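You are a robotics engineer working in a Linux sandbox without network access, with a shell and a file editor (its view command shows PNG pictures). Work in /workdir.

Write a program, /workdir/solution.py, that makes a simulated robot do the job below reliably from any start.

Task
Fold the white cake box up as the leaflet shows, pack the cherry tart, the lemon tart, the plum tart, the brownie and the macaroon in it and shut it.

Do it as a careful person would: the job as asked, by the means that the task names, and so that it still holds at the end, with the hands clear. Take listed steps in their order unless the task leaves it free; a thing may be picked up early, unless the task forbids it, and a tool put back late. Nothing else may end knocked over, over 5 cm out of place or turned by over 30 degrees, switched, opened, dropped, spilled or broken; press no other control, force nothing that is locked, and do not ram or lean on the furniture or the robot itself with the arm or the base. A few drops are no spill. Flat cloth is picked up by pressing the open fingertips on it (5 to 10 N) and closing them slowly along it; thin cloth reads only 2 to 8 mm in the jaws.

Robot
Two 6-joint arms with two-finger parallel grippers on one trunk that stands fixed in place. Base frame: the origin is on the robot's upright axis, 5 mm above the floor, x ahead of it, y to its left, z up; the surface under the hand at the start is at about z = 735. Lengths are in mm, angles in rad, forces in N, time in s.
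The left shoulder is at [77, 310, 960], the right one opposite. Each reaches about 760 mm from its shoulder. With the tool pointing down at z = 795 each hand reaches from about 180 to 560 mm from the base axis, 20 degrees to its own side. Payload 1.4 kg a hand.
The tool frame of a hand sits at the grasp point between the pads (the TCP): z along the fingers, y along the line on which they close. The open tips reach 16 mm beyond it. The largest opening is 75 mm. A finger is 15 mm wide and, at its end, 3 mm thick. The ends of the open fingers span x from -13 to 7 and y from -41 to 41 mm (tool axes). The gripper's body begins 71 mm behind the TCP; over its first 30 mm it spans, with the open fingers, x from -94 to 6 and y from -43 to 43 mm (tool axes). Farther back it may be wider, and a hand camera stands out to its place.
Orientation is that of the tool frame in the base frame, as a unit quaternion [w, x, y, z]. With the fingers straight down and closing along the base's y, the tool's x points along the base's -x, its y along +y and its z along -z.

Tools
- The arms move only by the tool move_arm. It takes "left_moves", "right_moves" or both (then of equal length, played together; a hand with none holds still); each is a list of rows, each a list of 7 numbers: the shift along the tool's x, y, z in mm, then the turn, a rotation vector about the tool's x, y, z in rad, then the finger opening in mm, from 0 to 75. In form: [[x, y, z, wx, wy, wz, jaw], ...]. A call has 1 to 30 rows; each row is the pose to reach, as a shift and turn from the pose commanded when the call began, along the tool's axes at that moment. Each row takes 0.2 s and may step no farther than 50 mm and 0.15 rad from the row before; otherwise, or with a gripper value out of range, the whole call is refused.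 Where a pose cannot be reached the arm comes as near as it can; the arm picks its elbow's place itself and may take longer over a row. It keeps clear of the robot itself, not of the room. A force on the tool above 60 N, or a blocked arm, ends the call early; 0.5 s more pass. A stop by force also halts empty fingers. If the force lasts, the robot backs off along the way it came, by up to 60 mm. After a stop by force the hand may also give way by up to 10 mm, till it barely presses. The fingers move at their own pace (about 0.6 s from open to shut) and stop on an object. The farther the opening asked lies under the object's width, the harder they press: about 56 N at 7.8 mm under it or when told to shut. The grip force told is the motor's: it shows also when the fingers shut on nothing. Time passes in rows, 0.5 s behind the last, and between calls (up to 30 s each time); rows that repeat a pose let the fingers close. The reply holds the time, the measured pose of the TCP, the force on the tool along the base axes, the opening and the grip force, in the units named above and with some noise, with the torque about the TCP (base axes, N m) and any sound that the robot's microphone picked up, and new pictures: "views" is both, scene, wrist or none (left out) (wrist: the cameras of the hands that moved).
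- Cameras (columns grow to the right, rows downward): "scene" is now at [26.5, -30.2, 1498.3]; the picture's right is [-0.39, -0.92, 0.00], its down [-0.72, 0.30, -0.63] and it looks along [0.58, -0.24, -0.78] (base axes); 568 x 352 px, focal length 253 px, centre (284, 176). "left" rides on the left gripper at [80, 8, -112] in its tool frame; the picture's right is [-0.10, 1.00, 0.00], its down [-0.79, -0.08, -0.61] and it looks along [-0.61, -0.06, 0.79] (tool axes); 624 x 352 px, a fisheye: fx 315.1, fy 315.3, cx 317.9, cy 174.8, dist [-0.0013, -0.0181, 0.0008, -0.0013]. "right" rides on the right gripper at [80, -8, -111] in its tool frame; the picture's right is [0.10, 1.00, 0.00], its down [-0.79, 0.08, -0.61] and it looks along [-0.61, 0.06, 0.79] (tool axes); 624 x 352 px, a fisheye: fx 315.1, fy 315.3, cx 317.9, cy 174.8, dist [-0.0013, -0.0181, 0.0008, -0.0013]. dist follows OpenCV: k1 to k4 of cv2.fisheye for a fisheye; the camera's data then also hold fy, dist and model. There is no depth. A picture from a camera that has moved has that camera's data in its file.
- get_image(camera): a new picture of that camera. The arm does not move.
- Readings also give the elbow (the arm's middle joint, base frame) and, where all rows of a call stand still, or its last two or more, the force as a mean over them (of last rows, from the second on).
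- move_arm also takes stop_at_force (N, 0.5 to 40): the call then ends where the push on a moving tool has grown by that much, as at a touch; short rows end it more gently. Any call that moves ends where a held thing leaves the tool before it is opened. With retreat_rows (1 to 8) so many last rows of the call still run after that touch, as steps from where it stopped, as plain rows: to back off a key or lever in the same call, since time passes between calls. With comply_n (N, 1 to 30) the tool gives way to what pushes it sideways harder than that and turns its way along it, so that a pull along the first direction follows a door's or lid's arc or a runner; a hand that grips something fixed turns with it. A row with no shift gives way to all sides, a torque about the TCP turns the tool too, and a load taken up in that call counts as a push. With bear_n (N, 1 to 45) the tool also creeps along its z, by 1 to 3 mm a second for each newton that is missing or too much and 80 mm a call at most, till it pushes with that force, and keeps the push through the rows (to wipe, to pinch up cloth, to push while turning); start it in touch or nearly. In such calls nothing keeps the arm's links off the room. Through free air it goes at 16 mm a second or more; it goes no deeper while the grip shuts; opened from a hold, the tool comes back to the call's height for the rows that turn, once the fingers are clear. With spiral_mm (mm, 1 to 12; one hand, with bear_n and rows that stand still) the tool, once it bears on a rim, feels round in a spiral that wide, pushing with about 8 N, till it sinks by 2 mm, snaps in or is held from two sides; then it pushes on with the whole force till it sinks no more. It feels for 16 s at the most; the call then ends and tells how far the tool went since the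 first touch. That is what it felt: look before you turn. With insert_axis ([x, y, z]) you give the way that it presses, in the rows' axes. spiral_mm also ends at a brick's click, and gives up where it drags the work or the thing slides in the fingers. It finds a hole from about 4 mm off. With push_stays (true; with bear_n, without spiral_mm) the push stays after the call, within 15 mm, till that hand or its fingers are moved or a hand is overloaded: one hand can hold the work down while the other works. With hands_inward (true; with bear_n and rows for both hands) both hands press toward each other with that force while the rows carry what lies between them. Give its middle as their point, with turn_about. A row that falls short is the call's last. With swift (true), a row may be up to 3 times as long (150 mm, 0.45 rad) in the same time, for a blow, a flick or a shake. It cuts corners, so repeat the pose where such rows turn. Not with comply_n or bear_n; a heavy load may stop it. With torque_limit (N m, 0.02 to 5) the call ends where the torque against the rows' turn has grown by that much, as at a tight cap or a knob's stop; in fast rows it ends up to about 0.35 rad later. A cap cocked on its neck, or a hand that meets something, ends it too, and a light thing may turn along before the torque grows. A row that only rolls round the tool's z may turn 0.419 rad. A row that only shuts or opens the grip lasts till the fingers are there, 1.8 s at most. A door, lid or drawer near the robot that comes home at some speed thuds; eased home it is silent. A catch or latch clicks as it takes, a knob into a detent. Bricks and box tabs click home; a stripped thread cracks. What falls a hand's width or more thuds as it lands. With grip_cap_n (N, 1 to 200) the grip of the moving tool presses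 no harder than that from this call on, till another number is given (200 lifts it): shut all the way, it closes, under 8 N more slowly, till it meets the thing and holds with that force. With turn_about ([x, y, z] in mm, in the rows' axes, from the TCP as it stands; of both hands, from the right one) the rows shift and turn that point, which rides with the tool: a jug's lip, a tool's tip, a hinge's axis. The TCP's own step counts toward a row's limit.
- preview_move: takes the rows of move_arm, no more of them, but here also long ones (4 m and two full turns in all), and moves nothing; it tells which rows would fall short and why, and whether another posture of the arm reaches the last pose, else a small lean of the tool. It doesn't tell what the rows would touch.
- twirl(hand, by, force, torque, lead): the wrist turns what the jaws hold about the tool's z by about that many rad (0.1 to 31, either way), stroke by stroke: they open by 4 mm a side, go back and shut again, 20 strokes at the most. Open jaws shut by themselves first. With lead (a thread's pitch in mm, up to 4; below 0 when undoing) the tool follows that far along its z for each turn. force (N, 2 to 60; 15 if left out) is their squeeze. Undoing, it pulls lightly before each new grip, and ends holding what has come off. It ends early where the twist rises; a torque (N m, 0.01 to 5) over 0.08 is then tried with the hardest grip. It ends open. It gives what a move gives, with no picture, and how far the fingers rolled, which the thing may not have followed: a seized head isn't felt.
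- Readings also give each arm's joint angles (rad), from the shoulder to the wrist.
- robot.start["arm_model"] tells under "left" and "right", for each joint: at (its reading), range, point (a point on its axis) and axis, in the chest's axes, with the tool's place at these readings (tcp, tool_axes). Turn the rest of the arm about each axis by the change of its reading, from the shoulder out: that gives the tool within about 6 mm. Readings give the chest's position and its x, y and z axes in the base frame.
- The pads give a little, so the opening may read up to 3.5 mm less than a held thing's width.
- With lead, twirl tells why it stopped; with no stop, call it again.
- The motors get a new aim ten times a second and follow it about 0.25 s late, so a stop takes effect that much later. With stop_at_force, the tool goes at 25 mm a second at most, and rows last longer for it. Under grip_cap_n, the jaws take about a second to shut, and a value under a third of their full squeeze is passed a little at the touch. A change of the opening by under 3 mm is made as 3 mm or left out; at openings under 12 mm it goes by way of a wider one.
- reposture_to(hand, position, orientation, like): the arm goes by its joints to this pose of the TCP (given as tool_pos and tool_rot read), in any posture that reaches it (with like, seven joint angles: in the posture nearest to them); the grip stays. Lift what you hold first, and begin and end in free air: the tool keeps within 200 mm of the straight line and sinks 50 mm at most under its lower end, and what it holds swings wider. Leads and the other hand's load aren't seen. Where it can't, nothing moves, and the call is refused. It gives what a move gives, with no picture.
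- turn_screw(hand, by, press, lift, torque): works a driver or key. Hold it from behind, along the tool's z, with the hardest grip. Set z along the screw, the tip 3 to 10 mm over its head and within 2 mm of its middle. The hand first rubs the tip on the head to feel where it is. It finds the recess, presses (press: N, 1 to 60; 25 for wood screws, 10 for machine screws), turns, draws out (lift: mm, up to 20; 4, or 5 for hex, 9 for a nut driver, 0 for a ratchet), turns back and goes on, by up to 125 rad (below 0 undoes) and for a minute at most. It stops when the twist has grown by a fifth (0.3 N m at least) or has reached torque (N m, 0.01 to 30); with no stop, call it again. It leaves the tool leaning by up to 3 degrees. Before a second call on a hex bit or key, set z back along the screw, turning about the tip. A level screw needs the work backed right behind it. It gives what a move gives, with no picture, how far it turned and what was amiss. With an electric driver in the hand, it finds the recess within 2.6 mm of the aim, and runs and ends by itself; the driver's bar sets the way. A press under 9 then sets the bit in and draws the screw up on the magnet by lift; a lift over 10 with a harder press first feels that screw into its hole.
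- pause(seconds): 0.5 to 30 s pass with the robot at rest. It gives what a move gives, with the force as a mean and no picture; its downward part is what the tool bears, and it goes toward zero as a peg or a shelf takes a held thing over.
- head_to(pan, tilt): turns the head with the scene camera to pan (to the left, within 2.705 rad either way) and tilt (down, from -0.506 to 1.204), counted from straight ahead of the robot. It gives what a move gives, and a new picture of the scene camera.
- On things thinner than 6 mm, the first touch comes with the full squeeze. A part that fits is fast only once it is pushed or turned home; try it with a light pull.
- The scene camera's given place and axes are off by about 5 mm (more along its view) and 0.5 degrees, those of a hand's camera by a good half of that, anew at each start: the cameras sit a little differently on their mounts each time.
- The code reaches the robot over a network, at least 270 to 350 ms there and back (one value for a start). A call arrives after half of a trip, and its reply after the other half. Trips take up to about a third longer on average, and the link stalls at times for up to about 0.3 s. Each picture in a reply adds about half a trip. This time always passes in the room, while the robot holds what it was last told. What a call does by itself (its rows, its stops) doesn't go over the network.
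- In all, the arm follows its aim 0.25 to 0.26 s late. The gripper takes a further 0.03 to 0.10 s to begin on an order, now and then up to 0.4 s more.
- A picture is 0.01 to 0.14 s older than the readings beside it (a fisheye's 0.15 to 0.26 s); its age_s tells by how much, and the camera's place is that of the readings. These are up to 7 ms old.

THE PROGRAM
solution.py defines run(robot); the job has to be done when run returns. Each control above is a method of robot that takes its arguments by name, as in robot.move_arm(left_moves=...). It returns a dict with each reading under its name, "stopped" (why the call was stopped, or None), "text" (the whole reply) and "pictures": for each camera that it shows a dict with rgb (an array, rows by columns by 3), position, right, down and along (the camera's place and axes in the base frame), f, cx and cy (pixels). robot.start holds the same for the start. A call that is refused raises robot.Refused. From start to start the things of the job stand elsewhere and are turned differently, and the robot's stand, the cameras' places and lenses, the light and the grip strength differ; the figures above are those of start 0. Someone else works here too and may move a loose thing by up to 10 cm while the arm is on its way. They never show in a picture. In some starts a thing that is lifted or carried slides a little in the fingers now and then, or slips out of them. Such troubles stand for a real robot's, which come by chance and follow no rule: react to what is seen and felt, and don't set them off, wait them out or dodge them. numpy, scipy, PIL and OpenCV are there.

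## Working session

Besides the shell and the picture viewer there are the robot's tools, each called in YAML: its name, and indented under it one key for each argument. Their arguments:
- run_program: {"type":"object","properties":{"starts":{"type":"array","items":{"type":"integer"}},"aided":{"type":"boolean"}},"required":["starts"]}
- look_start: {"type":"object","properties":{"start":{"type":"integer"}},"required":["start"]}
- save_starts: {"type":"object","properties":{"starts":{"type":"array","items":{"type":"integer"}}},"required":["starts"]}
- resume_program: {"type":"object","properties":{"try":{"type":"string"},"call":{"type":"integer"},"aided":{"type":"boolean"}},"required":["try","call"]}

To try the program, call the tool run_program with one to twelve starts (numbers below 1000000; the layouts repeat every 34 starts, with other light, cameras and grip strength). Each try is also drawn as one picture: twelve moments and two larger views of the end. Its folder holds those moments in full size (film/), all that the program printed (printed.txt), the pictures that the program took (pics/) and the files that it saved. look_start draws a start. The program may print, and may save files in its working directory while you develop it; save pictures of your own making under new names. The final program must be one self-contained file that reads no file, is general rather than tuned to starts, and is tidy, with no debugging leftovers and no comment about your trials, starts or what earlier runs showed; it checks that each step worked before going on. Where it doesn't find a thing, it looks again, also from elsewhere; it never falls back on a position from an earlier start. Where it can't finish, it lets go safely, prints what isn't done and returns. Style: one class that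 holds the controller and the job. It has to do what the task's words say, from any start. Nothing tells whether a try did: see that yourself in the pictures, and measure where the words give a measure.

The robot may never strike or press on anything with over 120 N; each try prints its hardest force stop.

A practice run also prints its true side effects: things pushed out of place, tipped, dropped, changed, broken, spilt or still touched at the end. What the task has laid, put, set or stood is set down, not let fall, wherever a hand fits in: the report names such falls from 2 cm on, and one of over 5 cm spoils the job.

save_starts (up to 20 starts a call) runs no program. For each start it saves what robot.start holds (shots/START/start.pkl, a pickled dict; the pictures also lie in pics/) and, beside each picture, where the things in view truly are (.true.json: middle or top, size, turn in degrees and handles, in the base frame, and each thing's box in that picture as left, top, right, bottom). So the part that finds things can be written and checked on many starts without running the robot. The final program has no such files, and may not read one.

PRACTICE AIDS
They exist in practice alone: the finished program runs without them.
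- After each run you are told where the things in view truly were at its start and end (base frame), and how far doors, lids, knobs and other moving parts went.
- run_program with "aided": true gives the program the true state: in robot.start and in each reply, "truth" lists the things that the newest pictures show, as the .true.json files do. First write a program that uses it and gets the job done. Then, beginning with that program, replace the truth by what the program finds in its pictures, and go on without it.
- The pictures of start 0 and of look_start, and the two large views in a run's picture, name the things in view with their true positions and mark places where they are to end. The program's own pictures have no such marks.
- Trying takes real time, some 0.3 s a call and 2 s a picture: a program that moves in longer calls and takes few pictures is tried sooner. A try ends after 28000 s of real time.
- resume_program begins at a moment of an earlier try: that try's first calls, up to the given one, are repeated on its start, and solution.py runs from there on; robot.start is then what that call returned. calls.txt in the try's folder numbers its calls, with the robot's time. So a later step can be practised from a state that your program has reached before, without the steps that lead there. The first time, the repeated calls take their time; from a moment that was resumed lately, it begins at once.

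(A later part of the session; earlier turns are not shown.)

View /tmp/a.png

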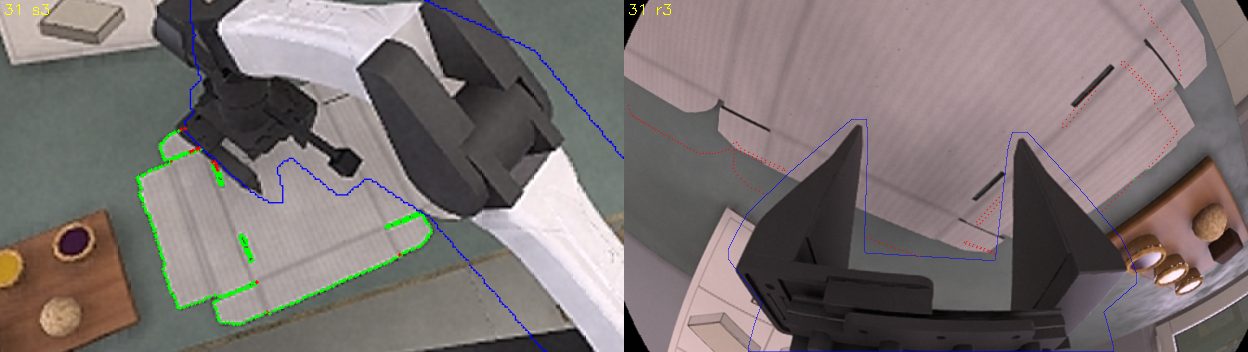

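```bash
cd /workdir && cat dev/t_see.py; cat dev/logs.py | head -30; ls runs | tail -60 | tr '\n' ' '; df -h /workdir | tail -1
```

```text
"""t_see.py RUN_START:call[:names] ... replays looks"""
import sys; sys.path.insert(0,'/workdir/dev')
from ov import *
import time
for a in sys.argv[1:]:
    run,ns,*names=a.split(':'); L=load(runs(run.replace('_','_start'))[0])
    for n in map(int,ns.split(',')):
        s,r,e=at(L,n,after=False); ch=[k for k in names[0].split(',') if k] if names else e['see'][2]; t=time.time()
        try: q=S.CakeBoxPacker.see(s,r,*ch); q=q[0].sum()/q[1].sum()
        except S.Trouble: q=0
        print(run,n,f'{q:.2f}',*(f"{k} {s.angle(k):.0f}/{s.truth[k]['now']:.0f}{'' if s.tt[k]==n else '?'}" for k in ch or ('back','lid','flap')),s.x[[0,1,5]]*[1,1,57.3],f'{time.time()-t:.0f}s')
import sys,pickle,glob,copy; sys.path.insert(0,'/workdir'); sys.path.insert(0,'/workdir/dev')
import numpy as np, cv2
from PIL import Image
def load(run): return pickle.load(open(f'/workdir/runs/{run}/log.pkl','rb'))
def runs(pat): return sorted(p.split('/')[-2] for p in glob.glob(f'/workdir/runs/{pat}/log.pkl'))
def sheet(ims,cols,out='/tmp/a.png',k=1,labels=None):
    ims=[cv2.resize(np.ascontiguousarray(i if i.ndim==3 else np.dstack([i]*3)).astype(np.uint8),(int(ims[0].shape[1]*k),int(ims[0].shape[0]*k)),interpolation=cv2.INTER_AREA if k<=1 else cv2.INTER_CUBIC) for i in ims]
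    for i,l in zip(ims,labels or []): cv2.putText(i,str(l),(3,14),0,.5,(255,255,0),1)
    while len(ims)%cols: ims.append(ims[0]*0)
    Image.fromarray(np.vstack([np.hstack(ims[i:i+cols]) for i in range(0,len(ims),cols)])).save(out)
050_start39 050_start40 050_start41 050_start42 050_start43 050_start44 050_start45 051_start12 051_start14 051_start15 051_start5 052_start13 052_start17 052_start20 052_start21 053_start20 054_start20 055_start16 055_start18 055_start22 055_start24 056_start24 057_start24 058_start24 059_start24 060_start24 061_start24 062_start24 063_start24 064_start24 065_start24 066_start24 067_start24 068_start25 068_start26 068_start27 068_start28 069_start26 070_start26 071_start26 072_start26 073_start25 074_start27 075_start27 076_start27 077_start27 078_start27 079_start27 080_start27 081_start27 082_start28 083_start28 084_start28 085_start28 086_start19 086_start23 086_start29 086_start30 086_start31 086_start32 /dev/vda        252G  5.1G   77G   7% /
```

```bash
cd /workdir && cat > dev/t_first.py <<'E'
"""replays the first look of each hand, with extra wrist errors"""
import sys; sys.path.insert(0,'/workdir/dev')
from ov import *
import time
rng=np.random.default_rng(0); K=float(sys.argv[1]); N=int(sys.argv[2])
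for run in sum((runs(p) for p in sys.argv[3:]),[]):
    L=load(run); out=[]
    for h in S.HANDS:
        ns=[e['n'] for _,r,e in L if e and 'see' in e and h in r.get('pictures',{}) and 'calibrate' in e['tag'] and h+'_moves' in e['args']][:1]
        for n in ns:
            qs=[]
            for k in range(N):
                s,r,e=at(L,n,after=False); x0=s.x.copy()
                if k: s.x[S.OFFSETS[h]]+=K*rng.normal(size=6)*[.015,.025,.025,.035,.035,.05]
                t=time.time()
                try: q=S.CakeBoxPacker.see(s,r); q=q[0].sum()/q[1].sum()
                except S.Trouble: q=0
                qs.append(f'{q:.2f}')
                if not k: d=S.gap(s.tool(h,x0),s.tool(h)); qs.insert(0,f'{h[0]} {np.linalg.norm(d[:3]):.0f}mm {np.degrees(np.linalg.norm(d[3:])):.0f}deg')
            out.append(' '.join(qs))
    print(run,' | '.join(out),f'{time.time()-t:.1f}s',flush=True)
E
dev/mk.sh; python3 dev/t_first.py 0.8 5 '086*' '068*'
```

```text
086_start19 l 12mm 4deg 0.94 0.94 0.94 0.94 0.94 | r 8mm 5deg 0.95 0.95 0.95 0.75 0.94 0.1s
086_start23 l 10mm 3deg 0.96 0.80 0.95 0.96 0.96 | r 15mm 4deg 0.95 0.95 0.95 0.96 0.96 0.1s
086_start29 l 4mm 1deg 0.96 0.00 0.96 0.96 0.96 | r 4mm 3deg 0.96 0.96 0.96 0.96 0.96 0.1s
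086_start30 l 6mm 0deg 0.98 0.98 0.98 0.98 0.98 | r 9mm 3deg 0.98 0.98 0.99 0.97 0.99 0.1s
086_start31 r 0mm 0deg 0.00 0.00 0.98 0.98 0.47 0.7s
086_start32 l 12mm 3deg 0.95 0.57 0.73 0.95 0.54 | r 6mm 2deg 0.98 0.98 0.98 0.98 0.98 0.1s
068_start25 l 5mm 2deg 0.97 0.96 0.97 0.97 0.00 | r 6mm 3deg 0.97 0.00 0.97 0.00 0.97 0.1s
068_start26 l 10mm 2deg 0.97 0.97 0.97 0.97 0.96 | r 1mm 2deg 0.96 0.96 0.96 0.96 0.96 0.1s
068_start27 l 3mm 1deg 0.94 0.94 0.94 0.94 0.94 | r 5mm 2deg 0.85 0.85 0.85 0.85 0.85 0.1s
068_start28 l 3mm 1deg 0.97 0.97 0.97 0.97 0.97 | r 4mm 3deg 0.97 0.97 0.97 0.97 0.97 0.1s
```

```bash
cd /workdir && python3 - <<'E'
import re
p='dev/p2_see.py'; t=open(p).read()
old=t[t.index("        x, _, tally = self.fit(views, self.x, (24, 16, 10, 6, 4), skip)\n"):t.index("        scene = [view for view in views if view[0] == 'scene']")]
new='''        starts = [self.x]
        for hand in set(HANDS) & set(reply['pictures']) - self.calibrated:
            wrist = np.eye(len(self.x))[OFFSETS[hand]][3:5]
            starts += [self.x + polar(size, angle) @ wrist for size in (.08, .16) for angle in range(0, 360, 45)]
        x, _, tally = max((self.fit(views, start, (24, 16, 10, 6, 4), skip) for start in starts), key=lambda fit: fit[2].sum(1) @ [1, -.5])
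'''
t=t.replace(old,new); open(p,'w').write(t)
E
dev/mk.sh; python3 dev/t_first.py 1.3 6 '086*' '068*'
```

```text
086_start19 l 12mm 4deg 0.94 0.95 0.95 0.94 0.95 0.94 | r 8mm 5deg 0.95 0.94 0.54 0.94 0.96 0.95 1.1s
086_start23 l 10mm 3deg 0.96 0.96 0.96 0.96 0.94 0.93 | r 15mm 4deg 0.95 0.96 0.95 0.95 0.95 0.96 1.1s
086_start29 l 4mm 1deg 0.96 0.96 0.96 0.96 0.95 0.96 | r 4mm 3deg 0.96 0.96 0.96 0.96 0.95 0.96 1.0s
086_start30 l 6mm 0deg 0.98 0.98 0.97 0.98 0.97 0.97 | r 9mm 3deg 0.98 0.98 0.97 0.98 0.97 0.97 1.5s
086_start31 r 25mm 7deg 0.97 0.98 0.98 0.98 0.64 0.98 1.0s
086_start32 l 12mm 3deg 0.95 0.95 0.95 0.95 0.95 0.94 | r 6mm 2deg 0.98 0.98 0.98 0.98 0.98 0.98 1.0s
068_start25 l 5mm 2deg 0.97 0.97 0.97 0.97 0.97 0.96 | r 6mm 3deg 0.97 0.61 0.97 0.97 0.98 0.97 0.9s
068_start26 l 10mm 2deg 0.97 0.97 0.96 0.97 0.97 0.97 | r 1mm 2deg 0.96 0.96 0.96 0.96 0.96 0.96 1.0s
068_start27 l 3mm 1deg 0.94 0.94 0.94 0.94 0.93 0.73 | r 5mm 2deg 0.85 0.85 0.85 0.85 0.85 0.85 0.9s
068_start28 l 3mm 1deg 0.97 0.97 0.97 0.97 0.97 0.97 | r 4mm 3deg 0.97 0.97 0.97 0.97 0.97 0.97 1.1s
```

```bash
cd /workdir && python3 - <<'E'
p='dev/p2_see.py'; t=open(p).read()
t=t.replace('''        starts = [self.x]
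        for hand in set(HANDS) & set(reply['pictures']) - self.calibrated:
''','''        starts, unknown = [self.x], set(HANDS) & set(reply['pictures']) - self.calibrated
        for hand in unknown:
''')
t=t.replace('''    def sound(tally):
        """Whether enough of the edges that should show were found."""
        return tally[0].sum() > max(25, .45 * tally[1].sum())''','''    def sound(tally, share=.45):
        """Whether enough of the edges that should show were found."""
        return tally[0].sum() > max(25, share * tally[1].sum())''')
t=t.replace('''        if not self.sound(tally):
            raise Trouble('the box does not look as it should')''','''        if not self.sound(tally, .65 if unknown else .45):
            raise Trouble('the box does not look as it should')''')
t=t.replace('''        found, brightest = False, self.robot.start['pictures'][hand]['rgb']''','''        found, seen, brightest = False, 0, self.robot.start['pictures'][hand]['rgb']''')
t=t.replace('''        for count, (distance, rolls) in enumerate(looks):
            if found and count > 1:''','''        for distance, rolls in looks:
            if found and seen > 1:''')
t=t.replace('''            self.see(reply)
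            self.learn_white(self.views({hand: reply['pictures'][hand]})[0])
        self.calibrated.add(hand)''','''            with suppress(Trouble):
                self.see(reply)
                self.learn_white(self.views({hand: reply['pictures'][hand]})[0])
                seen += 1
        if not seen:
            raise Trouble(f'the {hand} camera does not show the box as it should be')
        self.calibrated.add(hand)''')
open(p,'w').write(t)
p='dev/p3_survey.py'; t=open(p).read()
old=t[t.index("        for pan in (-.15, -.5, .25):"):]
new='''        for pan in (-.15, -.5, .25, -.15):
            self.park(*HANDS)
            views = self.views(self.call('head_to', pan=pan, tilt=1.)['pictures'])
            self.loosen(100, 45)
            x, P, tally = self.fit(views, self.likely_states(views[0], np.radians(np.arange(0, 360, 3)))[0], (12, 9, 6, 6))
            if self.sound(tally):
                self.x, self.P = x, P
                with suppress(Trouble):
                    return self.take_stock(views[0])
        raise Trouble('the flat box and the pastries are not to be seen')

    def take_stock(self, view):
        """Maps the table and finds the pastries; the map is made anew once a hand has seen how high the table is."""
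        self.map_table(view)
        self.calibrate('right')
        self.map_table(view)
        self.learn_white(view)
        self.find_pastries(view)
        with suppress(Trouble):
            self.calibrate('left')
'''
t=t.replace(old,new); open(p,'w').write(t)
E
cat dev/p5_plan.py; cat dev/e_part.py dev/exp.py dev/tips.py
```

```text
    # ------------------------------------------------------------------ moving the box to where the arms reach

    @staticmethod
    def laid(places, points):
        """Points of the box frame, seen from above, for each place (x, y, yaw) of the box."""
        spots = (places[:, 0] + 1j * places[:, 1])[:, None] + np.exp(1j * places[:, 2:]) * (points[:, 0] + 1j * points[:, 1])
        return np.dstack([spots.real, spots.imag])

    def footing(self, places):
        """For places of the box: how far it keeps from other things, and how far its floor and all of it are on the table."""
        points = apply(inverse(self.box()), self.box_points())[:, :2]
        hull = points[ConvexHull(points).vertices]
        outline = cells(self.laid(places, finer([*hull, hull[0]], 6)))
        floor = cells(self.laid(places, np.array(PANELS['floor'][3])))
        return sample(self.free, outline).min(1), sample(self.table, floor).min(1), sample(self.table, outline).min(1)

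    def slide_path(self, target):
        """Places along the shortest clear way for the box to the target; None if there is none."""
        middle = apply(inverse(self.box()), self.box_points()).mean(0, keepdims=True)
        ends = np.array([self.x[PLACE], target])
        ends[:, :2] = self.laid(ends, middle)[:, 0]
        turn, paths = wrapped(target[2] - self.x[5]), []
        for by in [turn] + [turn - 2 * np.pi * np.sign(turn)] * int(abs(turn) > 2):
            ends[1, 2] = ends[0, 2] + by
            for dx, dy, share in product(range(-120, 121, 30), range(-120, 121, 30), (.5, .1, .9)):
                via = np.array([*ends[:, :2].mean(0) + [dx, dy], ends[0, 2] + by * share])
                paths.append(finer([ends[0], via, ends[1]], 6 + int(4 * abs(turn))))
        paths = np.array(sorted(paths, key=lambda path: np.linalg.norm(np.diff(path, axis=0) * [1, 1, 150], axis=1).sum()))
        places = paths.reshape(-1, 3)
        places[:, :2] = self.laid(places, -middle)[:, 0]
        free, floor, _ = (part.reshape(len(paths), -1) for part in self.footing(places))
        clear = (free.min(1) > min(free[0, 0] - 1, 12)) & (floor.min(1) > min(floor[0, 0] - 1, -60))
        return places.reshape(paths.shape)[clear.argmax()] if clear.any() else None

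    def pinching(self, grip, place, height=18, jaw=0):
        """The jaws upright round a wall of the box, if that lay at the place."""
        name, stance = grip
        x = self.x.copy()
        x[PLACE] = place
        return self.fingertip(self.box(x) @ inverse(self.box()) @ self.crease(name), stance,
                              (-3.4 if name == 'front' else 1, height), 0, jaw)

    def slide_grip(self, path):
        """The wall and stance by which the box gets farthest along a path, and that part of the path."""
        points, best = self.obstacles(box=False), (1, None)
        own = self.box_points()
        at_first = np.vstack([points, own[own[:, 2] > self.x[2] + 75], self.contents()])
        walls = [name for name in ('sideR', 'sideL', 'front') if self.angle(name) > 70]
        for stance, name in product(self.stances(('right', 'left'), (0, 35, -35), (0, 15, 28)), walls):
            if self.room(stance.hand, [self.pinching((name, stance), path[0], z, 44) for z in (18, 70)], at_first) > 3:
                count = 0
                while count < len(path) and self.room(
                        stance.hand, [self.pinching((name, stance), path[count], z) for z in (18, 70)], points) > 3:
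                    count += 1
                best = max(best, (count, (name, stance)), key=lambda item: item[0])
                if count == len(path):
                    break
        return best[1], path[:best[0]]

    def slide(self, target):
        """Takes the box by a standing wall and slides it to a place, with new grips as they are needed."""
        for _ in range(6):
            if np.linalg.norm(target[:2] - self.x[:2]) < 8 and abs(wrapped(target[2] - self.x[5])) < .05:
                return
            path = self.slide_path(target)
            grip, path = (None, None) if path is None else self.slide_grip(path)
            if grip is None:
                break
            hand, at = grip[1].hand, partial(self.pinching, grip)
            self.calibrate(hand)
            self.park(OTHER[hand])
            self.hover(hand, lambda: at(self.x[PLACE], 70, 44))
            if np.linalg.norm(path[0, :2] - self.x[:2]) > 10:
                continue
            here, there = self.x[PLACE], path[-1]
            self.move(**{hand: [at(here, 70, 44), at(here, 18, 44), at(here)]}, speed=80, hold=5, grip=25)
            if self.reading[hand + '_gripper_width'] > 14:
                raise Trouble('the jaws did not close on the wall')
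            self.move(**{hand: [at(place) for place in path[1:]]}, speed=70, hold=2)
            self.x[PLACE] = there
            self.see(self.move(**{hand: [at(there, 18, 44)] * 3 + [at(there, 70, 44)]}, speed=80, hold=2, grip=200, views='both'))
        raise Trouble('the box cannot be slid to where the arms reach it')

    def drag(self, step):
        """Draws the box under a fingertip to a place near by where the step has room."""
        shifts = np.array([shift for shift in product(range(-120, 121, 15), range(-120, 121, 15), [0]) if any(shift)])
        shifts = shifts[np.argsort(np.linalg.norm(shifts, axis=1) + np.linalg.norm(self.x[PLACE] + shifts - WORKPLACE, axis=1) / 2)]
        places = self.x[PLACE] + shifts
        free, floor, _ = self.footing(np.vstack([places + 10 * unit(shifts), self.x[PLACE]]))
        best, shift = 0, None
        for i in np.flatnonzero((free > min(free[-1] - 1, 12))[:-1] & (floor[:-1] > 15)):
            merit = self.prospects(places[i], [step])
            if merit > best + .03:
                best, shift = merit, shifts[i] + 10 * unit(shifts[i])
            if best > 1.3:
                break
        if shift is None:
            raise Trouble('there is no place at which the arms reach the box')
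        points = self.obstacles()

        def ways(option):
            hand, lean = option
            spot = apply(self.box(), [0, 60, CARD + .1 * lean])
            R, force = self.downward(hand, spot, lean=lean), -12 * UP

            def at(offset, push=0 * UP):
                return Way(pose(R, spot + offset - R @ TIP), 0., np.r_[push, np.cross(R @ TIP, push)])

            return [at(60 * UP), at(5 * UP), at(-UP)._replace(speed=30), at(0, force), at(0, force + 4 * unit(shift)),
                    at(shift, force + 4 * unit(shift)), at(shift, force), at(shift + 3 * UP), at(shift + 70 * UP)]

        room, option = self.roomiest(product(('right', 'left'), (20, 35, 45)), lambda each: self.room(each[0], ways(each), points))
        if room < 0:
            raise Trouble('the box is out of reach')
        hand = option[0]
        self.calibrate(hand)
        self.hover(hand, lambda: ways(option)[0])
        reply = self.move(**{hand: ways(option)}, speed=60, hold=2, views='both')
        self.x[PLACE] += shift
        self.loosen(20, 8)
        self.see(reply)

    def prospects(self, place, steps):
        """For how many of the steps in a row there is room with the box at a place; the fraction tells how much."""
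        saved, least, count = self.x, AMPLE, 0
        self.x = saved.copy()
        self.x[PLACE] = place
        for step in steps:
            room = step.plan()[0]
            if room < ENOUGH + 5:
                break
            least, count = min(least, room), count + 1
        self.x = saved
        return count and count + least / AMPLE / 2

    def best_place(self, steps):
        """A free place for the box at which the most steps can be done; None if the first can be done nowhere."""
        shifts = np.array(list(product(range(-75, 136, 15), range(-225, 126, 25), np.radians(range(-40, 41, 8)))))
        places = WORKPLACE + shifts
        free, floor, whole = self.footing(places)
        cost = ((shifts / [30, 60, .22]) ** 2).sum(1) + np.clip(20 - whole, 0, 60) / 12
        places = places[[i for i in np.argsort(cost) if free[i] > 18 and floor[i] > 8]]
        best, few = (0, None), [*places[:24], *places[24:300:8], *places[300::25]]
        for count, place in enumerate([*few, *places[24:]]):
            if best[0] > len(steps) or best[0] and count >= len(few):
                break
            merit = self.prospects(place, steps)
            if merit > best[0] and self.slide_path(place) is not None:
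                best = (merit, place)
        return best[1]

    def make_room(self, steps):
        """Moves the box if the first of the steps lacks room. Returns how the hands stand for that step."""
        room, choice = steps[0].plan()
        if room < ENOUGH:
            if self.slide_grip([self.x[PLACE]] * 2)[0] is None or self.failures == 2:
                self.drag(steps[0])
            elif (place := self.best_place(steps)) is not None:
                self.slide(place)
            room, choice = steps[0].plan()
        if room < 0:
            raise Trouble('the arms do not reach')
        return choice
def exp(s):
    steps=CakeBoxPacker.steps(s); names=[t.what for t in steps]
    a=[i for i,n in enumerate(names) if FROM in n][0]; b=[i for i,n in enumerate(names) if TO in n][0]
    for i in range(a,b+1):
        try: steps[i].do(s.make_room(steps[i:]))
        except Trouble as t: s.failed(steps[i],t); break
def exp(s): s.work()
"""tips.py RUN hand crease from to: fingertips (out, up, along) from a crease after each call"""
import sys; sys.path.insert(0,'/workdir/dev')
from ov import *
run,h,cr,a,b=sys.argv[1:6]; L=load(runs(run.replace('_','_start'))[0])
for n in range(int(a),int(b)+1):
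    s,r,e=at(L,n)
    if h+'_moves' not in e['args'] and not r.get('truth'): continue
    F=S.inverse(s.crease(cr)); T=F@s.tool(h); G=F@s.goal[h].pose; w=r[h+'_gripper_width']; j=w/2+1.2; g=s.goal[h].jaw/2+1.2
    f=lambda T,j: sorted(S.apply(T,S.TIP+[[0,j,0],[0,-j,0]])[:,1:].round().astype(int).tolist())
    tl=lambda T: round(np.degrees(np.arctan2(T[1,2],-T[2,2])))
    print(n,e['tag'].split('/')[-1],f(T,j),tl(T),'goal',f(G,g),tl(G),'F',(F[:3,:3]@r[h+'_ft_force']).round(),'w',w,'g',r[h+'_grasp_force'],{k:round(s.truth[k]['now']) for k in sys.argv[6:] if s.tt.get(k)==n} or '')
```

```bash
cd /workdir && dev/nt.sh 086_29 0 50; python3 dev/tips.py 086_29 right sideL 22 36 sideL; cat dev/tr.py
```

```text
 3 tips right True [1. 1. -1.1]
 7 tips left True [-0. -0. -1.3]
 8 FOLD ONE SIDE UP (sideR r-1/0/0) room 27 cpu 0
 15 bend sideR plan 58 jaw 39 w 50 g 7.5
 16 see 0.95 sideR=25 moved [-3.1 0.6 0. ] 
 17 bend sideR plan 89 jaw 40 w 43 g 1.1
 18 see 0.92 sideR=44 
 20 bend sideR plan 163 jaw 13 w 14 g 6.9
 21 see 0.86 sideR=76 
 23 bend sideR plan 163 jaw 13 w 14 g 6.7
 24 see 0.86 sideR=81 
 24 FOLD THE OTHER SIDE UP (sideL r+1/25/-12) room 20 cpu 0
 27 bend sideL plan 58 jaw 39 w 41 g 0.1
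 28 see 0.83 sideL=1 
 30 bend sideL plan 59 jaw 39 w 40 g 0.1
 31 see 0.81 sideL=2 moved [3. -1.1 -0.2] 
 35 bend sideL plan 60 jaw 39 w 37 g 0.0
 36 see 0.84 sideL=0 
 36 FAIL a flap springs back too far ['<lambda>:1886', 'fold_flap:1163']
 39 see 0.90 sideR=81 sideL=1 
 39 FOLD THE OTHER SIDE UP (sideL r+1/50/-12) room 15 cpu 0
 44 bend sideL plan 59 jaw 39 w 38 g 0.1
 45 see 0.82 sideL=0 
 47 bend sideL plan 58 jaw 39 w 38 g 0.0
 48 see 0.83 sideL=1 moved [3.6 -1.6 0. ] 
 50 bend sideL plan 59 jaw 39 w 40 g 0.1
22 bend [[-182, 8], [-168, -2]] -35 goal [[-168, 12], [-156, 4]] -32 F [-0. -1. 25.] w 14.3 g 7.1 {'sideL': 0}
23 bend [[-182, 8], [-168, -2]] -35 goal [[-168, 12], [-156, 4]] -32 F [-1.  1. 25.] w 14.3 g 6.7 {'sideL': 0}
24 unbend [[-233, 68], [-156, 68]] 0 goal [[-233, 68], [-155, 68]] 0 F [ 0. -1. -0.] w 74.8 g 0.0 {'sideL': 0}
25 hover [[-27, 65], [50, 65]] 0 goal [[-28, 62], [49, 62]] 0 F [-0.  5.  1.] w 74.8 g 0.0 {'sideL': 0}
26 bend [[-26, -2], [50, -5]] -2 goal [[-28, 4], [49, 0]] -3 F [-0. -3. 26.] w 74.4 g 0.0 {'sideL': 0}
27 bend [[-33, -10], [4, 12]] 29 goal [[-21, 10], [15, 32]] 32 F [-1.  3. 23.] w 41.0 g 0.1 {'sideL': 0}
28 unbend [[-32, 67], [46, 66]] 0 goal [[-30, 69], [47, 69]] 0 F [ 0. -2. -0.] w 75.0 g 0.1 {'sideL': 0}
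29 bend [[-27, -3], [50, -5]] -2 goal [[-28, 4], [49, 0]] -3 F [ 0. -0. 25.] w 74.5 g 0.0 {'sideL': 0}
30 bend [[-31, -10], [5, 11]] 30 goal [[-21, 10], [15, 32]] 32 F [-2.  4. 23.] w 39.6 g 0.1 {'sideL': 0}
31 unbend [[-33, 66], [44, 65]] 0 goal [[-31, 70], [46, 70]] 0 F [ 0. -4. -1.] w 74.9 g 0.1 {'sideL': 0}
32 bend [[-29, -4], [48, -7]] -3 goal [[-28, 4], [49, 0]] -3 F [  1. -10.  26.] w 74.4 g 0.2 {'sideL': 0}
33 balance [[-29, -5], [48, -7]] -2 goal [[-28, 4], [49, 1]] -2 F [-1.  2. 26.] w 75.0 g 0.2 {'sideL': 0}
34 balance [[-28, -4], [49, -7]] -2 goal [[-28, 4], [49, 1]] -3 F [ 1. -5. 27.] w 74.4 g 0.0 {'sideL': 0}
35 bend [[-28, -10], [6, 10]] 30 goal [[-21, 10], [14, 32]] 32 F [-3.  5. 23.] w 36.9 g 0.0 {'sideL': 0}
36 unbend [[-31, 66], [47, 65]] -1 goal [[-31, 69], [47, 69]] 0 F [ 0. -5. -1.] w 75.0 g 0.1 {'sideL': 0}
"""tr.py RUN 'STEP regex' names... : true/believed angles at each look of a step, all starts of a run"""
import sys,glob,pickle,re; sys.path.insert(0,'/workdir/dev'); import lib as S
for d in sorted(glob.glob('/workdir/runs/'+sys.argv[1].replace('_','_start')+'*')):
    heads=[(int(l.split()[0]),l) for l in open(d+'/notes.txt') if re.match(r' *\d+ [A-Z]{3,} ',l) and 'FAIL' not in l]
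    L=None
    for (a,l),(b,_) in zip(heads,heads[1:]):
        if not re.search(sys.argv[2],l): continue
        L=L or {e['n']:(r,e) for k,r,e in pickle.load(open(d+'/log.pkl','rb')) if e}; out=[]
        for n in range(a+1,b+1):
            r,e=L[n]; T={S.TN.get(t['name'].replace('white cake box ','')):t.get('now') for t in r.get('truth',[])}
            tag=e['tag'].split('/')[-1]; t='/'.join(f'{T[k]:.0f}' if k in T else '-' for k in sys.argv[3:])
            if 'see' in e and e['see'][2]: out.append(f"{n}:{t}("+'/'.join(f"{L[n+1][1]['pre']['x'][S.CREASE[k]]:.0f}" for k in sys.argv[3:])+')')
            elif tag=='bend' and 'grip_cap_n' in e['args']: h='left' if 'left_moves' in e['args'] else 'right'; out.append(f"[{t} g{r[h+'_grasp_force']:.0f}]")
        print(d[-2:],re.sub(r'.* (\S+) room.*\n',r'\1',l),*out[:18])
```

```bash
cd /workdir && cat > dev/e_x.py <<'E'
def show(s,h,name,r,lab):
    F=inverse(s.crease(name)); T=F@s.tool(h); w=r[h+'_gripper_width']; j=w/2+1.2
    s.say(lab,sorted(apply(T,TIP+[[0,j,0],[0,-j,0]])[:,1:].round(1).tolist()),round(np.degrees(np.arctan2(T[1,2],-T[2,2])),1),'F',(F[:3,:3]@r[h+'_ft_force']).round(),'M',(F[:3,:3]@r[h+'_moment']*10).round(),'w',w,'g',r[h+'_grasp_force'],s.truth[name]['now'] if s.tt.get(name)==s.ncall else '')
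def exp(s):
    name='sideL'; st=Stance('right',1,25,-12); h='right'
    length,start,extent,height=s.profile(name); inset=min(36,68-extent); path=s.stroke(length,inset,0,163); at=partial(s.astride,s.crease(name),st,inset)
    s.say([tuple(round(v) for v in p) for p in path])
    tilt=1.3*path[0][0]
    show(s,h,name,s.move(right=[at(tilt,75,press=35)],hold=2,views='wrist'),'press')
    show(s,h,name,s.move(right=[at(tilt,75,press=35)._replace(jaw=56)],hold=6,views='wrist',grip=22),'pinch')
    for t in (0,3,6,10,15):
        jaw=np.interp(t,[p[0] for p in path],[p[1] for p in path])
        show(s,h,name,s.move(right=[at(t,jaw,press=35)._replace(jaw=jaw-12-t/2)],hold=1,views='wrist',grip=22,speed=45),f't{t}')
E
dev/mk.sh dev/e_x.py runs/086_start29 26
```

```text
(no output)
```

resume_program:
  try: "086_start29"
  call: 26
  aided: true

```text
start 29: the program ran to its end; ended at 124 s after 7 calls; force stops 0; side effects: cake box is still touched; picture: runs/087_start29/film.png
truly, at the start (base frame, mm): white cake box middle [478.0, -219.0, 743.0], turned 169.0 degrees; cherry tart middle [523.0, 82.0, 765.0], turned -128.0 degrees; white cake box inside top [478.0, -220.0, 745.0], turned 169.0 degrees; lemon tart middle [573.0, 145.0, 765.0], turned -91.0 degrees; plum tart middle [623.0, 207.0, 765.0], turned -54.0 degrees; brownie middle [604.0, 63.0, 766.0], turned -120.0 degrees; macaroon middle [660.0, 134.0, 766.0], turned -128.0 degrees; white cake box right front ear middle [383.0, -90.0, 743.0], turned to 0.0 degrees (shut 90.0, open 0.0); white cake box right side middle [363.0, -197.0, 743.0], turned to 0.0 degrees (shut 90.0, open 0.0); white cake box right back ear middle [344.0, -302.0, 743.0], turned to 0.0 degrees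 (shut 90.0, open 0.0); white cake box front wall middle [498.0, -113.0, 743.0], turned to -0.0 degrees (shut 90.0, open 0.0); white cake box wall top middle [502.0, -90.0, 743.0], turned to -0.0 degrees (shut 90.0, open 0.0); white cake box inner wall middle [507.0, -67.0, 743.0], turned to 0.0 degrees (shut 90.0, open 0.0); white cake box back wall middle [458.0, -324.0, 743.0], turned to -0.0 degrees (shut 90.0, open 0.0); white cake box right lid wing middle [333.0, -407.0, 743.0], turned to 0.0 degrees (shut 90.0, open 0.0); white cake box left front ear middle [613.0, -133.0, 743.0], turned to 0.0 degrees (shut 90.0, open 0.0)
truly, at the end (base frame, mm): white cake box middle [477.0, -221.0, 743.0], turned 169.0 degrees; cherry tart middle [523.0, 82.0, 765.0], turned -128.0 degrees; white cake box inside top [477.0, -223.0, 745.0], turned 169.0 degrees; lemon tart middle [573.0, 145.0, 765.0], turned -91.0 degrees; plum tart middle [623.0, 207.0, 765.0], turned -54.0 degrees; brownie middle [604.0, 63.0, 766.0], turned -120.0 degrees; macaroon middle [660.0, 134.0, 766.0], turned -128.0 degrees; white cake box left side middle [592.0, -243.0, 743.0], turned to 0.1 degrees (shut 90.0, open 0.0); white cake box left back ear middle [572.0, -348.0, 743.0], turned to 0.1 degrees (shut 90.0, open 0.0); white cake box back wall middle [457.0, -326.0, 743.0], turned to 0.1 degrees (shut 90.0, open 0.0); white cake box left front ear middle [612.0, -136.0, 743.0], turned to 0.1 degrees (shut 90.0, open 0.0); white cake box front wall middle [497.0, -116.0, 743.0], turned to 0.2 degrees (shut 90.0, open 0.0); white cake box wall top middle [502.0, -92.0, 743.0], turned to -0.0 degrees (shut 90.0, open 0.0); white cake box left lid wing middle [543.0, -449.0, 743.0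], turned to 0.0 degrees (shut 90.0, open 0.0); white cake box right side middle [380.0, -202.0, 764.0], turned to 82.2 degrees (shut 90.0, open 0.0); box leaflet middle [761.0, -279.0, 874.0], turned -80.0 degrees
truly, parts that move: white cake box right front ear turns from 90 (shut) to 0 (open) degrees: 0 at the start, -16.3 to 1 on the way, -2 at the end; white cake box right side turns from 90 (shut) to 0 (open) degrees: 0 at the start, 0 to 141.8 on the way, 82.2 at the end; white cake box right back ear turns from 90 (shut) to 0 (open) degrees: 0 at the start, -16.3 to 0.9 on the way, -2 at the end; white cake box front wall turns from 90 (shut) to 0 (open) degrees: -0 at the start, -0 to 0.2 on the way, 0.2 at the end; white cake box wall top turns from 90 (shut) to 0 (open) degrees: -0 at the start, -0 to -0 on the way, -0 at the end; white cake box inner wall turns from 90 (shut) to 0 (open) degrees: 0 at the start, 0 to 0 on the way, -0 at the end; white cake box back wall turns from 90 (shut) to 0 (open) degrees: -0 at the start, -0 to 0.1 on the way, 0.1 at the end; white cake box right lid wing turns from 90 (shut) to 0 (open) degrees: 0 at the start, 0 to 0 on the way, 0 at the end
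```

```bash
cd /workdir && cat runs/087_start29/notes.txt; rm -f /tmp/*.png; cat > dev/zoom.py <<'E'
"""zoom.py RUN cam x0 y0 x1 y1 k cols calls..."""
import sys; sys.path.insert(0,'/workdir/dev')
from logs import *
L=load(runs(sys.argv[1].replace('_','_start'))[0]); by={e['n']:r for _,r,e in L if e}
x0,y0,x1,y1=map(int,sys.argv[3:7]); ns=list(map(int,sys.argv[9:]))
sheet([by[n]['pictures'][sys.argv[2]]['rgb'][y0:y1,x0:x1] for n in ns],int(sys.argv[8]),k=float(sys.argv[7]),labels=ns)
E
python3 dev/zoom.py 087_29 right 200 80 440 200 1.8 3 27 28 29 30 31 32
```

```text
 26 [(-2, 68, 0), (2, 68, 7), (6, 67, 14), (11, 67, 22), (15, 66, 29), (19, 64, 36), (23, 63, 44), (28, 61, 51), (32, 59, 58)]
 27 press [[-30.7, -10.8], [46.5, -14.3]] -2.9 F [-1.  2. 35.] M [-13.   1.   1.] w 74.9 g 0.8 0.0
 28 pinch [[-26.3, -10.9], [40.4, -14.3]] -3.3 F [-1. -6. 36.] M [-8. -0. -1.] w 64.4 g 17.6 0.1
 29 t0 [[-26.7, -10.7], [39.8, -9.8]] 0.5 F [-2.  3. 37.] M [-13.  -1.   1.] w 64.1 g 17.3 6.4
 30 t3 [[-27.0, -11.1], [29.4, -8.6]] 2.3 F [-1. -5. 36.] M [-9.  0. -0.] w 54.1 g 0.0 0.1
 31 t6 [[-27.3, -11.0], [28.8, -5.7]] 5.2 F [-1.  3. 36.] M [-9. -1. -0.] w 54.0 g 0.1 0.1
 32 t10 [[-29.3, -11.1], [22.0, -3.5]] 8.3 F [-1.  2. 37.] M [-8. -0.  0.] w 49.4 g 0.0 0.1
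 33 t15 [[-30.0, -11.4], [16.6, -0.4]] 13.0 F [-2.  2. 35.] M [-7. -0. -0.] w 45.6 g 0.1 0.1
 33 END t 124 cpu 1
```

View /tmp/a.png

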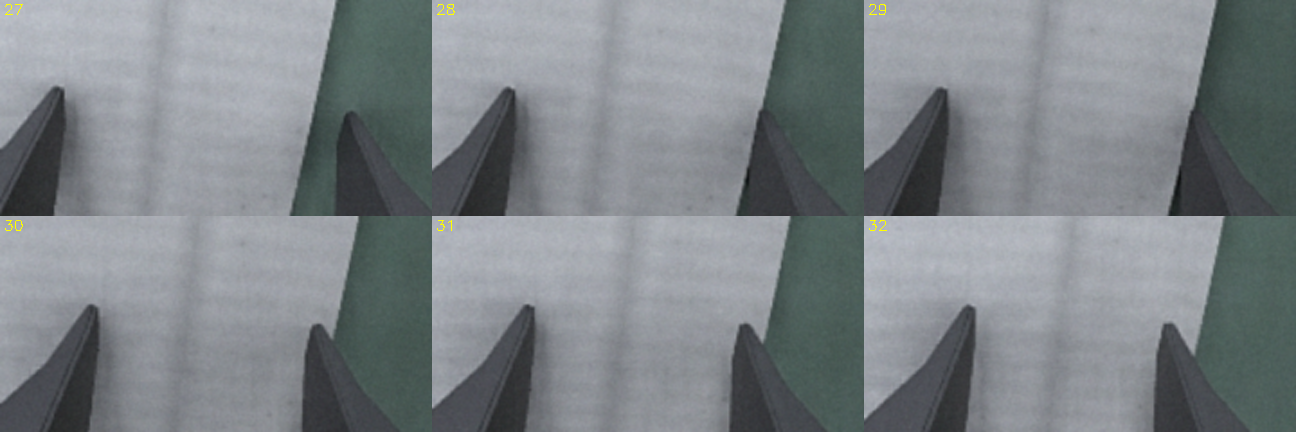

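```bash
cd /workdir && cat > dev/e_x.py <<'E'
def exp(s):
    name='sideL'; h='right'
    length,start,extent,height=s.profile(name); inset=min(36,68-extent); path=s.stroke(length,inset,0,163)
    for flip,pitch,tilt in ((1,-12,-3),(1,-12,-6),(1,-12,-9),(1,-5,-6),(1,0,-3),(1,0,-6),(1,0,-9),(-1,12,-6)):
        st=Stance(h,flip,25,pitch); at=partial(s.astride,s.crease(name),st,inset)
        if s.ease(h,at(tilt,75,press=30))<-15: s.say('skip',pitch,s.ease(h,at(tilt,75,press=30))); continue
        if flip<0: s.hover(h,lambda: at(0,75,60))
        M=lambda r:(inverse(s.crease(name))[:3,:3]@r[h+'_moment']*10).round()[0]
        r=s.move(right=[at(0,75,10),at(tilt,75,5),at(tilt,75,-1)._replace(speed=30),at(tilt,75,press=30)],hold=2); out=[f'M{M(r)}']
        r=s.move(right=[at(tilt,75,press=30)._replace(jaw=56)],hold=6,grip=7); out+=[f"w{r[h+'_gripper_width']} g{r[h+'_grasp_force']} M{M(r)}"]
        for t in np.arange(-2.5,9,1.):
            r=s.move(right=[at(t,75,press=30)._replace(jaw=54)],hold=0,views='wrist',grip=14,speed=45)
            out.append(f"{s.truth[name]['now']:.1f}/{r[h+'_grasp_force']:.0f}")
            if r[h+'_grasp_force']<2 or s.truth[name]['now']>12: break
        s.say(flip,pitch,tilt,*out)
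        s.see(s.move(right=[at(t,75,press=30)]*3+[at(0,75,press=8),at(0,75,3),at(0,75,60)],hold=2,grip=200,views='both'))
E
dev/mk.sh dev/e_x.py runs/086_start29 25
```

```text
(no output)
```

resume_program:
  try: "086_start29"
  call: 25
  aided: true

```text
start 29: the program ran to its end; ended at 175 s after 36 calls; force stops 0; side effects: none; picture: runs/088_start29/film.png
truly, at the start (base frame, mm): white cake box middle [478.0, -219.0, 743.0], turned 169.0 degrees; cherry tart middle [523.0, 82.0, 765.0], turned -128.0 degrees; white cake box inside top [478.0, -220.0, 745.0], turned 169.0 degrees; lemon tart middle [573.0, 145.0, 765.0], turned -91.0 degrees; plum tart middle [623.0, 207.0, 765.0], turned -54.0 degrees; brownie middle [604.0, 63.0, 766.0], turned -120.0 degrees; macaroon middle [660.0, 134.0, 766.0], turned -128.0 degrees; white cake box right front ear middle [383.0, -90.0, 743.0], turned to 0.0 degrees (shut 90.0, open 0.0); white cake box right side middle [363.0, -197.0, 743.0], turned to 0.0 degrees (shut 90.0, open 0.0); white cake box right back ear middle [344.0, -302.0, 743.0], turned to 0.0 degrees (shut 90.0, open 0.0); white cake box front wall middle [498.0, -113.0, 743.0], turned to -0.0 degrees (shut 90.0, open 0.0); white cake box wall top middle [502.0, -90.0, 743.0], turned to -0.0 degrees (shut 90.0, open 0.0); white cake box inner wall middle [507.0, -67.0, 743.0], turned to 0.0 degrees (shut 90.0, open 0.0); white cake box back wall middle [458.0, -324.0, 743.0], turned to -0.0 degrees (shut 90.0, open 0.0); white cake box right lid wing middle [333.0, -407.0, 743.0], turned to 0.0 degrees (shut 90.0, open 0.0); white cake box left front ear middle [613.0, -133.0, 743.0], turned to 0.0 degrees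 (shut 90.0, open 0.0)
truly, at the end (base frame, mm): white cake box middle [484.0, -220.0, 743.0], turned 169.0 degrees; cherry tart middle [523.0, 82.0, 765.0], turned -128.0 degrees; white cake box inside top [483.0, -221.0, 745.0], turned 169.0 degrees; lemon tart middle [573.0, 145.0, 765.0], turned -91.0 degrees; plum tart middle [623.0, 207.0, 765.0], turned -54.0 degrees; brownie middle [604.0, 63.0, 766.0], turned -120.0 degrees; macaroon middle [660.0, 134.0, 766.0], turned -128.0 degrees; white cake box left side middle [599.0, -242.0, 743.0], turned to 0.0 degrees (shut 90.0, open 0.0); white cake box left back ear middle [578.0, -346.0, 743.0], turned to 0.0 degrees (shut 90.0, open 0.0); white cake box back wall middle [463.0, -325.0, 743.0], turned to -0.0 degrees (shut 90.0, open 0.0); white cake box left front ear middle [619.0, -135.0, 743.0], turned to 0.0 degrees (shut 90.0, open 0.0); box leaflet middle [762.0, -279.0, 874.0], turned -80.0 degrees; white cake box front wall middle [504.0, -114.0, 743.0], turned to 0.1 degrees (shut 90.0, open 0.0); white cake box left lid wing middle [549.0, -448.0, 743.0], turned to 0.0 degrees (shut 90.0, open 0.0); white cake box wall top middle [508.0, -91.0, 743.0], turned to -0.0 degrees (shut 90.0, open 0.0); white cake box right side middle [386.0, -201.0, 764.0], turned to 82.1 degrees (shut 90.0, open 0.0)
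truly, parts that move: white cake box right front ear turns from 90 (shut) to 0 (open) degrees: 0 at the start, -16.3 to 1 on the way, -2 at the end; white cake box right side turns from 90 (shut) to 0 (open) degrees: 0 at the start, 0 to 141.8 on the way, 82.1 at the end; white cake box right back ear turns from 90 (shut) to 0 (open) degrees: 0 at the start, -16.3 to 0.9 on the way, -2 at the end; white cake box front wall turns from 90 (shut) to 0 (open) degrees: -0 at the start, -0 to 0.1 on the way, 0.1 at the end; white cake box wall top turns from 90 (shut) to 0 (open) degrees: -0 at the start, -0 to -0 on the way, -0 at the end; white cake box inner wall turns from 90 (shut) to 0 (open) degrees: 0 at the start, 0 to 0 on the way, -0 at the end; white cake box back wall turns from 90 (shut) to 0 (open) degrees: -0 at the start, -0 to 0.1 on the way, -0 at the end; white cake box right lid wing turns from 90 (shut) to 0 (open) degrees: 0 at the start, 0 to 0 on the way, 0 at the end
```

```bash
cd /workdir && cat runs/088_start29/notes.txt
```

```text
 35 1 -12 -3 M-3.0 w67.0 g9.2 M-4.0 0.5/15 1.9/15 3.6/15 5.2/14 6.7/14 7.6/13 9.0/12 0.4/0
 45 1 -12 -6 M11.0 w57.2 g2.3 M-3.0 1.9/9 3.3/8 4.7/8 6.1/8 7.4/7 8.3/7 0.2/0
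 46 skip -12 -1000.0
 49 1 -5 -6 M11.0 w56.8 g1.2 M-4.0 0.2/1
 60 1 0 -3 M10.0 w67.0 g7.9 M-11.0 1.4/17 2.5/16 4.7/16 6.5/14 7.8/14 9.2/14 10.8/12 12.3/12
 61 skip 0 -1000.0
 61 skip 0 -1000.0
 61 skip 12 -1000.0
 61 END t 175 cpu 2
```

```bash
cd /workdir && cat > dev/st_first.py <<'E'
import glob,re,sys,collections
T=collections.defaultdict(list)
for d in sorted(glob.glob('/workdir/runs/*/notes.txt')):
    run=int(d.split('/')[-2][:3])
    if run<int(sys.argv[1]): continue
    L=open(d).read().split('\n'); st=None; ang={}
    for i,l in enumerate(L):
        m=re.match(r' *\d+ [A-Z]{3,} .*?([rl])[+-]1/-?\d+/(-?\d+)',l)
        if m: st=m[1],int(m[2])
        m=re.match(r' *\d+ +bend (\w+) plan.* g ([\d.]+)',l)
        if m and st:
            n=m[1]; k=[re.search(n+r'=(-?\d+)',x) for x in L[i+1:i+4]]; k=[x for x in k if x]
            if not k: continue
            if ang.get(n,0)<8: T[n.rstrip('RL'),st[1],st[0]].append(k[0][1])
            ang[n]=int(k[0][1])
for k in sorted(T): print(*k,':',*T[k])
E
python3 dev/st_first.py 40; for n in 19 23 30 32; do grep -E '^ *[0-9]+ (FOLD|CREASE|SLIDE|DRAG)' runs/086_start$n/notes.txt | grep -v EAR | cut -c1-80 | sed 's/ room.*//; s/FOLD //' | tr '\n' ';'; echo; done
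```

```text
flap 0 r : 36 22
flap 12 r : 25
front 0 r : 18 16 11 14 8 10 14
front 12 r : 20 16 21
side -12 r : 27 0 6 29 0 0 0 -0 0 0 25 1 25 -0 0 1 0 0 0 26 1 2 0 0 1 0 1 1 1 1 0 1
side 0 r : 25 26 5 25 -1 2 25 26 25 23 2 23 23 27 25 30 25 23
side 12 l : 9
side 12 r : 25 23 23 26 2 2 2 2 2 22 0 3 25
side 22 l : 27 0 2 0 0 0 0 0 -0 1 0 0 0 0 1 1 1 1 1 2 2 3 4 3 3 25 23
side 22 r : 24 27 26 24 -1 -1 23
top 0 r : 14 24 17
top 12 l : 18
top 12 r : 13 14 -0 13
top 22 r : 15 15 44
wing -12 r : -1 2 35
wing 0 r : 32 33 24 21 23
  8 ONE SIDE UP (sideR r+1/0/0); 22 THE OTHER SIDE UP (sideL r-1/25/12); 39 THE OTHER SIDE UP (sideL r-1/0/12); 61 SLIDE [ 372.7 -293.5  151. ] -> [ 385. -175.  185.];101 CREASE THE TOP OF THE FRONT WALL r+1/0/12;116 THE FRONT WALL UP r+1/0/0;123 SLIDE [ 364.8 -239.8  188.6] -> [ 475. -200.  169.];150 SLIDE [ 468.3 -173.2  163.8] -> [ 460. -175.  177.];
  7 ONE SIDE UP (sideR r+1/25/22); 27 SLIDE [ 487.1 -276.4  166.6] -> [ 415. -200.  177.]; 31 THE OTHER SIDE UP (sideL r+1/0/0); 46 THE OTHER SIDE UP (sideL r-1/0/0); 85 SLIDE [ 414.3 -204.4  175.2] -> [ 445. -250.  193.]; 98 CREASE THE TOP OF THE FRONT WALL r+1/0/0;107 THE FRONT WALL UP r+1/0/0;118 SLIDE [ 440.9 -245.9  192.7] -> [ 460. -225.  169.];173 SLIDE [ 423.9 -150.7  151.5] -> [ 460. -250.  161.];
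  7 ONE SIDE UP (sideR l-1/50/22); 17 SLIDE [477.6 -21.3 191.9] -> [415. -25. 185.]; 22 THE OTHER SIDE UP (sideL l+1/-50/22); 67 CREASE THE TOP OF THE FRONT WALL l+1/0/12; 78 THE FRONT WALL UP r+1/0/12; 89 THE FRONT WALL UP r+1/0/12;
  7 ONE SIDE UP (sideR r-1/-25/12); 29 SLIDE [ 438.3 -153.1  206.8] -> [ 415. -175.  193.]; 34 THE OTHER SIDE UP (sideL r+1/0/0); 81 CREASE THE TOP OF THE FRONT WALL r+1/0/0; 92 THE FRONT WALL UP r+1/0/0;117 SLIDE [ 418.  -207.   193.2] -> [ 475. -200.  169.];
```

```bash
cd /workdir && cat > dev/e_x.py <<'E'
def exp(s):
    name='sideR'; h='right'; s.park('left')
    length,start,extent,height=s.profile(name); inset=min(36,68-extent)
    for pitch in (0,-12,12,22,-22):
      out=[]
      for cap,tilt,P in ((10,-3,24),(14,-3,24),(14,-4.5,24),(14,-3,35),(20,-3,35),(20,-4.5,35)):
        st=Stance(h,-1,0,pitch); at=partial(s.astride,s.crease(name),st,inset)
        if min(s.ease(h,at(tilt,75,press=P)),s.off_trunk(h,at(tilt,75,press=P)))<-5: out.append('skip'); continue
        if not out: s.hover(h,lambda: at(0,75,60)); at=partial(s.astride,s.crease(name),st,inset)
        M=lambda r:int((inverse(s.crease(name))[:3,:3]@r[h+'_moment']*10).round()[0])
        r=s.move(right=[at(0,75,10),at(tilt,75,5),at(tilt,75,-1)._replace(speed=30),at(tilt,75,press=P)],hold=1); o=f'| M{M(r)}'
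        r=s.move(right=[at(tilt,75,press=P)._replace(jaw=57)],hold=6,grip=7); w=r[h+'_gripper_width']; o+=f" w{w:.0f} M{M(r)}"
        r=s.move(right=[at(t,75,press=P)._replace(jaw=w-12) for t in (tilt,0,5)],hold=0,views='wrist',grip=cap,speed=45)
        o+=f" {s.truth[name]['now']:.1f}/{r[h+'_grasp_force']:.0f}"
        if r[h+'_grasp_force']>2:
            r=s.move(right=[s.goal[h]],hold=15,views='wrist'); o+=f">{s.truth[name]['now']:.1f}/{r[h+'_grasp_force']:.0f}"
        out.append(o)
        s.see(s.move(right=[at(5,75,press=P)]*3+[at(0,75,press=8),at(0,75,3),at(0,75,60)],hold=2,grip=200,views='wrist'))
      s.say(pitch,*out,'rest',s.truth[name]['now'])
E
dev/mk.sh dev/e_x.py runs/086_start29 8
```

```text
(no output)
```

resume_program:
  try: "086_start29"
  call: 8
  aided: true

```text
start 29: the program ran to its end; ended at 181 s after 49 calls; force stops 0; side effects: none; picture: runs/089_start29/film.png
truly, at the start (base frame, mm): white cake box middle [478.0, -219.0, 743.0], turned 169.0 degrees; cherry tart middle [523.0, 82.0, 765.0], turned -128.0 degrees; white cake box inside top [478.0, -220.0, 745.0], turned 169.0 degrees; lemon tart middle [573.0, 145.0, 765.0], turned -91.0 degrees; plum tart middle [623.0, 207.0, 765.0], turned -54.0 degrees; brownie middle [604.0, 63.0, 766.0], turned -120.0 degrees; macaroon middle [660.0, 134.0, 766.0], turned -128.0 degrees; white cake box right front ear middle [383.0, -90.0, 743.0], turned to 0.0 degrees (shut 90.0, open 0.0); white cake box right side middle [363.0, -197.0, 743.0], turned to 0.0 degrees (shut 90.0, open 0.0); white cake box right back ear middle [344.0, -302.0, 743.0], turned to 0.0 degrees (shut 90.0, open 0.0); white cake box front wall middle [498.0, -113.0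, 743.0], turned to -0.0 degrees (shut 90.0, open 0.0); white cake box wall top middle [502.0, -90.0, 743.0], turned to -0.0 degrees (shut 90.0, open 0.0); white cake box inner wall middle [507.0, -67.0, 743.0], turned to 0.0 degrees (shut 90.0, open 0.0); white cake box back wall middle [458.0, -324.0, 743.0], turned to -0.0 degrees (shut 90.0, open 0.0); white cake box right lid wing middle [333.0, -407.0, 743.0], turned to 0.0 degrees (shut 90.0, open 0.0); white cake box left front ear middle [613.0, -133.0, 743.0], turned to 0.0 degrees (shut 90.0, open 0.0)
truly, at the end (base frame, mm): white cake box middle [445.0, -212.0, 743.0], turned 171.0 degrees; cherry tart middle [523.0, 82.0, 765.0], turned -128.0 degrees; white cake box inside top [445.0, -214.0, 745.0], turned 171.0 degrees; lemon tart middle [573.0, 145.0, 765.0], turned -91.0 degrees; plum tart middle [623.0, 207.0, 765.0], turned -54.0 degrees; brownie middle [604.0, 63.0, 766.0], turned -120.0 degrees; macaroon middle [660.0, 134.0, 766.0], turned -128.0 degrees; white cake box right side middle [329.0, -194.0, 743.0], turned to 0.1 degrees (shut 90.0, open 0.0); white cake box right back ear middle [313.0, -300.0, 743.0], turned to 0.1 degrees (shut 90.0, open 0.0); white cake box right front ear middle [346.0, -87.0, 743.0], turned to 0.1 degrees (shut 90.0, open 0.0); white cake box back wall middle [428.0, -318.0, 743.0], turned to 0.0 degrees (shut 90.0, open 0.0); white cake box front wall middle [462.0, -106.0, 743.0], turned to 0.1 degrees (shut 90.0, open 0.0); white cake box wall top middle [465.0, -83.0, 743.0], turned to -0.0 degrees (shut 90.0, open 0.0); white cake box inner wall middle [469.0, -60.0, 743.0], turned to -0.0 degrees (shut 90.0, open 0.0); white cake box right lid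 wing middle [306.0, -405.0, 743.0], turned to 0.0 degrees (shut 90.0, open 0.0); white cake box left side middle [561.0, -230.0, 743.0], turned to 0.0 degrees (shut 90.0, open 0.0)
truly, parts that move: white cake box right front ear turns from 90 (shut) to 0 (open) degrees: 0 at the start, 0 to 0.1 on the way, 0.1 at the end; white cake box right side turns from 90 (shut) to 0 (open) degrees: 0 at the start, 0 to 13.2 on the way, 0.1 at the end; white cake box right back ear turns from 90 (shut) to 0 (open) degrees: 0 at the start, 0 to 0.1 on the way, 0.1 at the end; white cake box front wall turns from 90 (shut) to 0 (open) degrees: -0 at the start, -0 to 0.1 on the way, 0.1 at the end; white cake box wall top turns from 90 (shut) to 0 (open) degrees: -0 at the start, -0 to -0 on the way, -0 at the end; white cake box inner wall turns from 90 (shut) to 0 (open) degrees: 0 at the start, 0 to 0 on the way, -0 at the end; white cake box back wall turns from 90 (shut) to 0 (open) degrees: -0 at the start, -0 to -0 on the way, 0 at the end; white cake box right lid wing turns from 90 (shut) to 0 (open) degrees: 0 at the start, 0 to 0 on the way, 0 at the end
```

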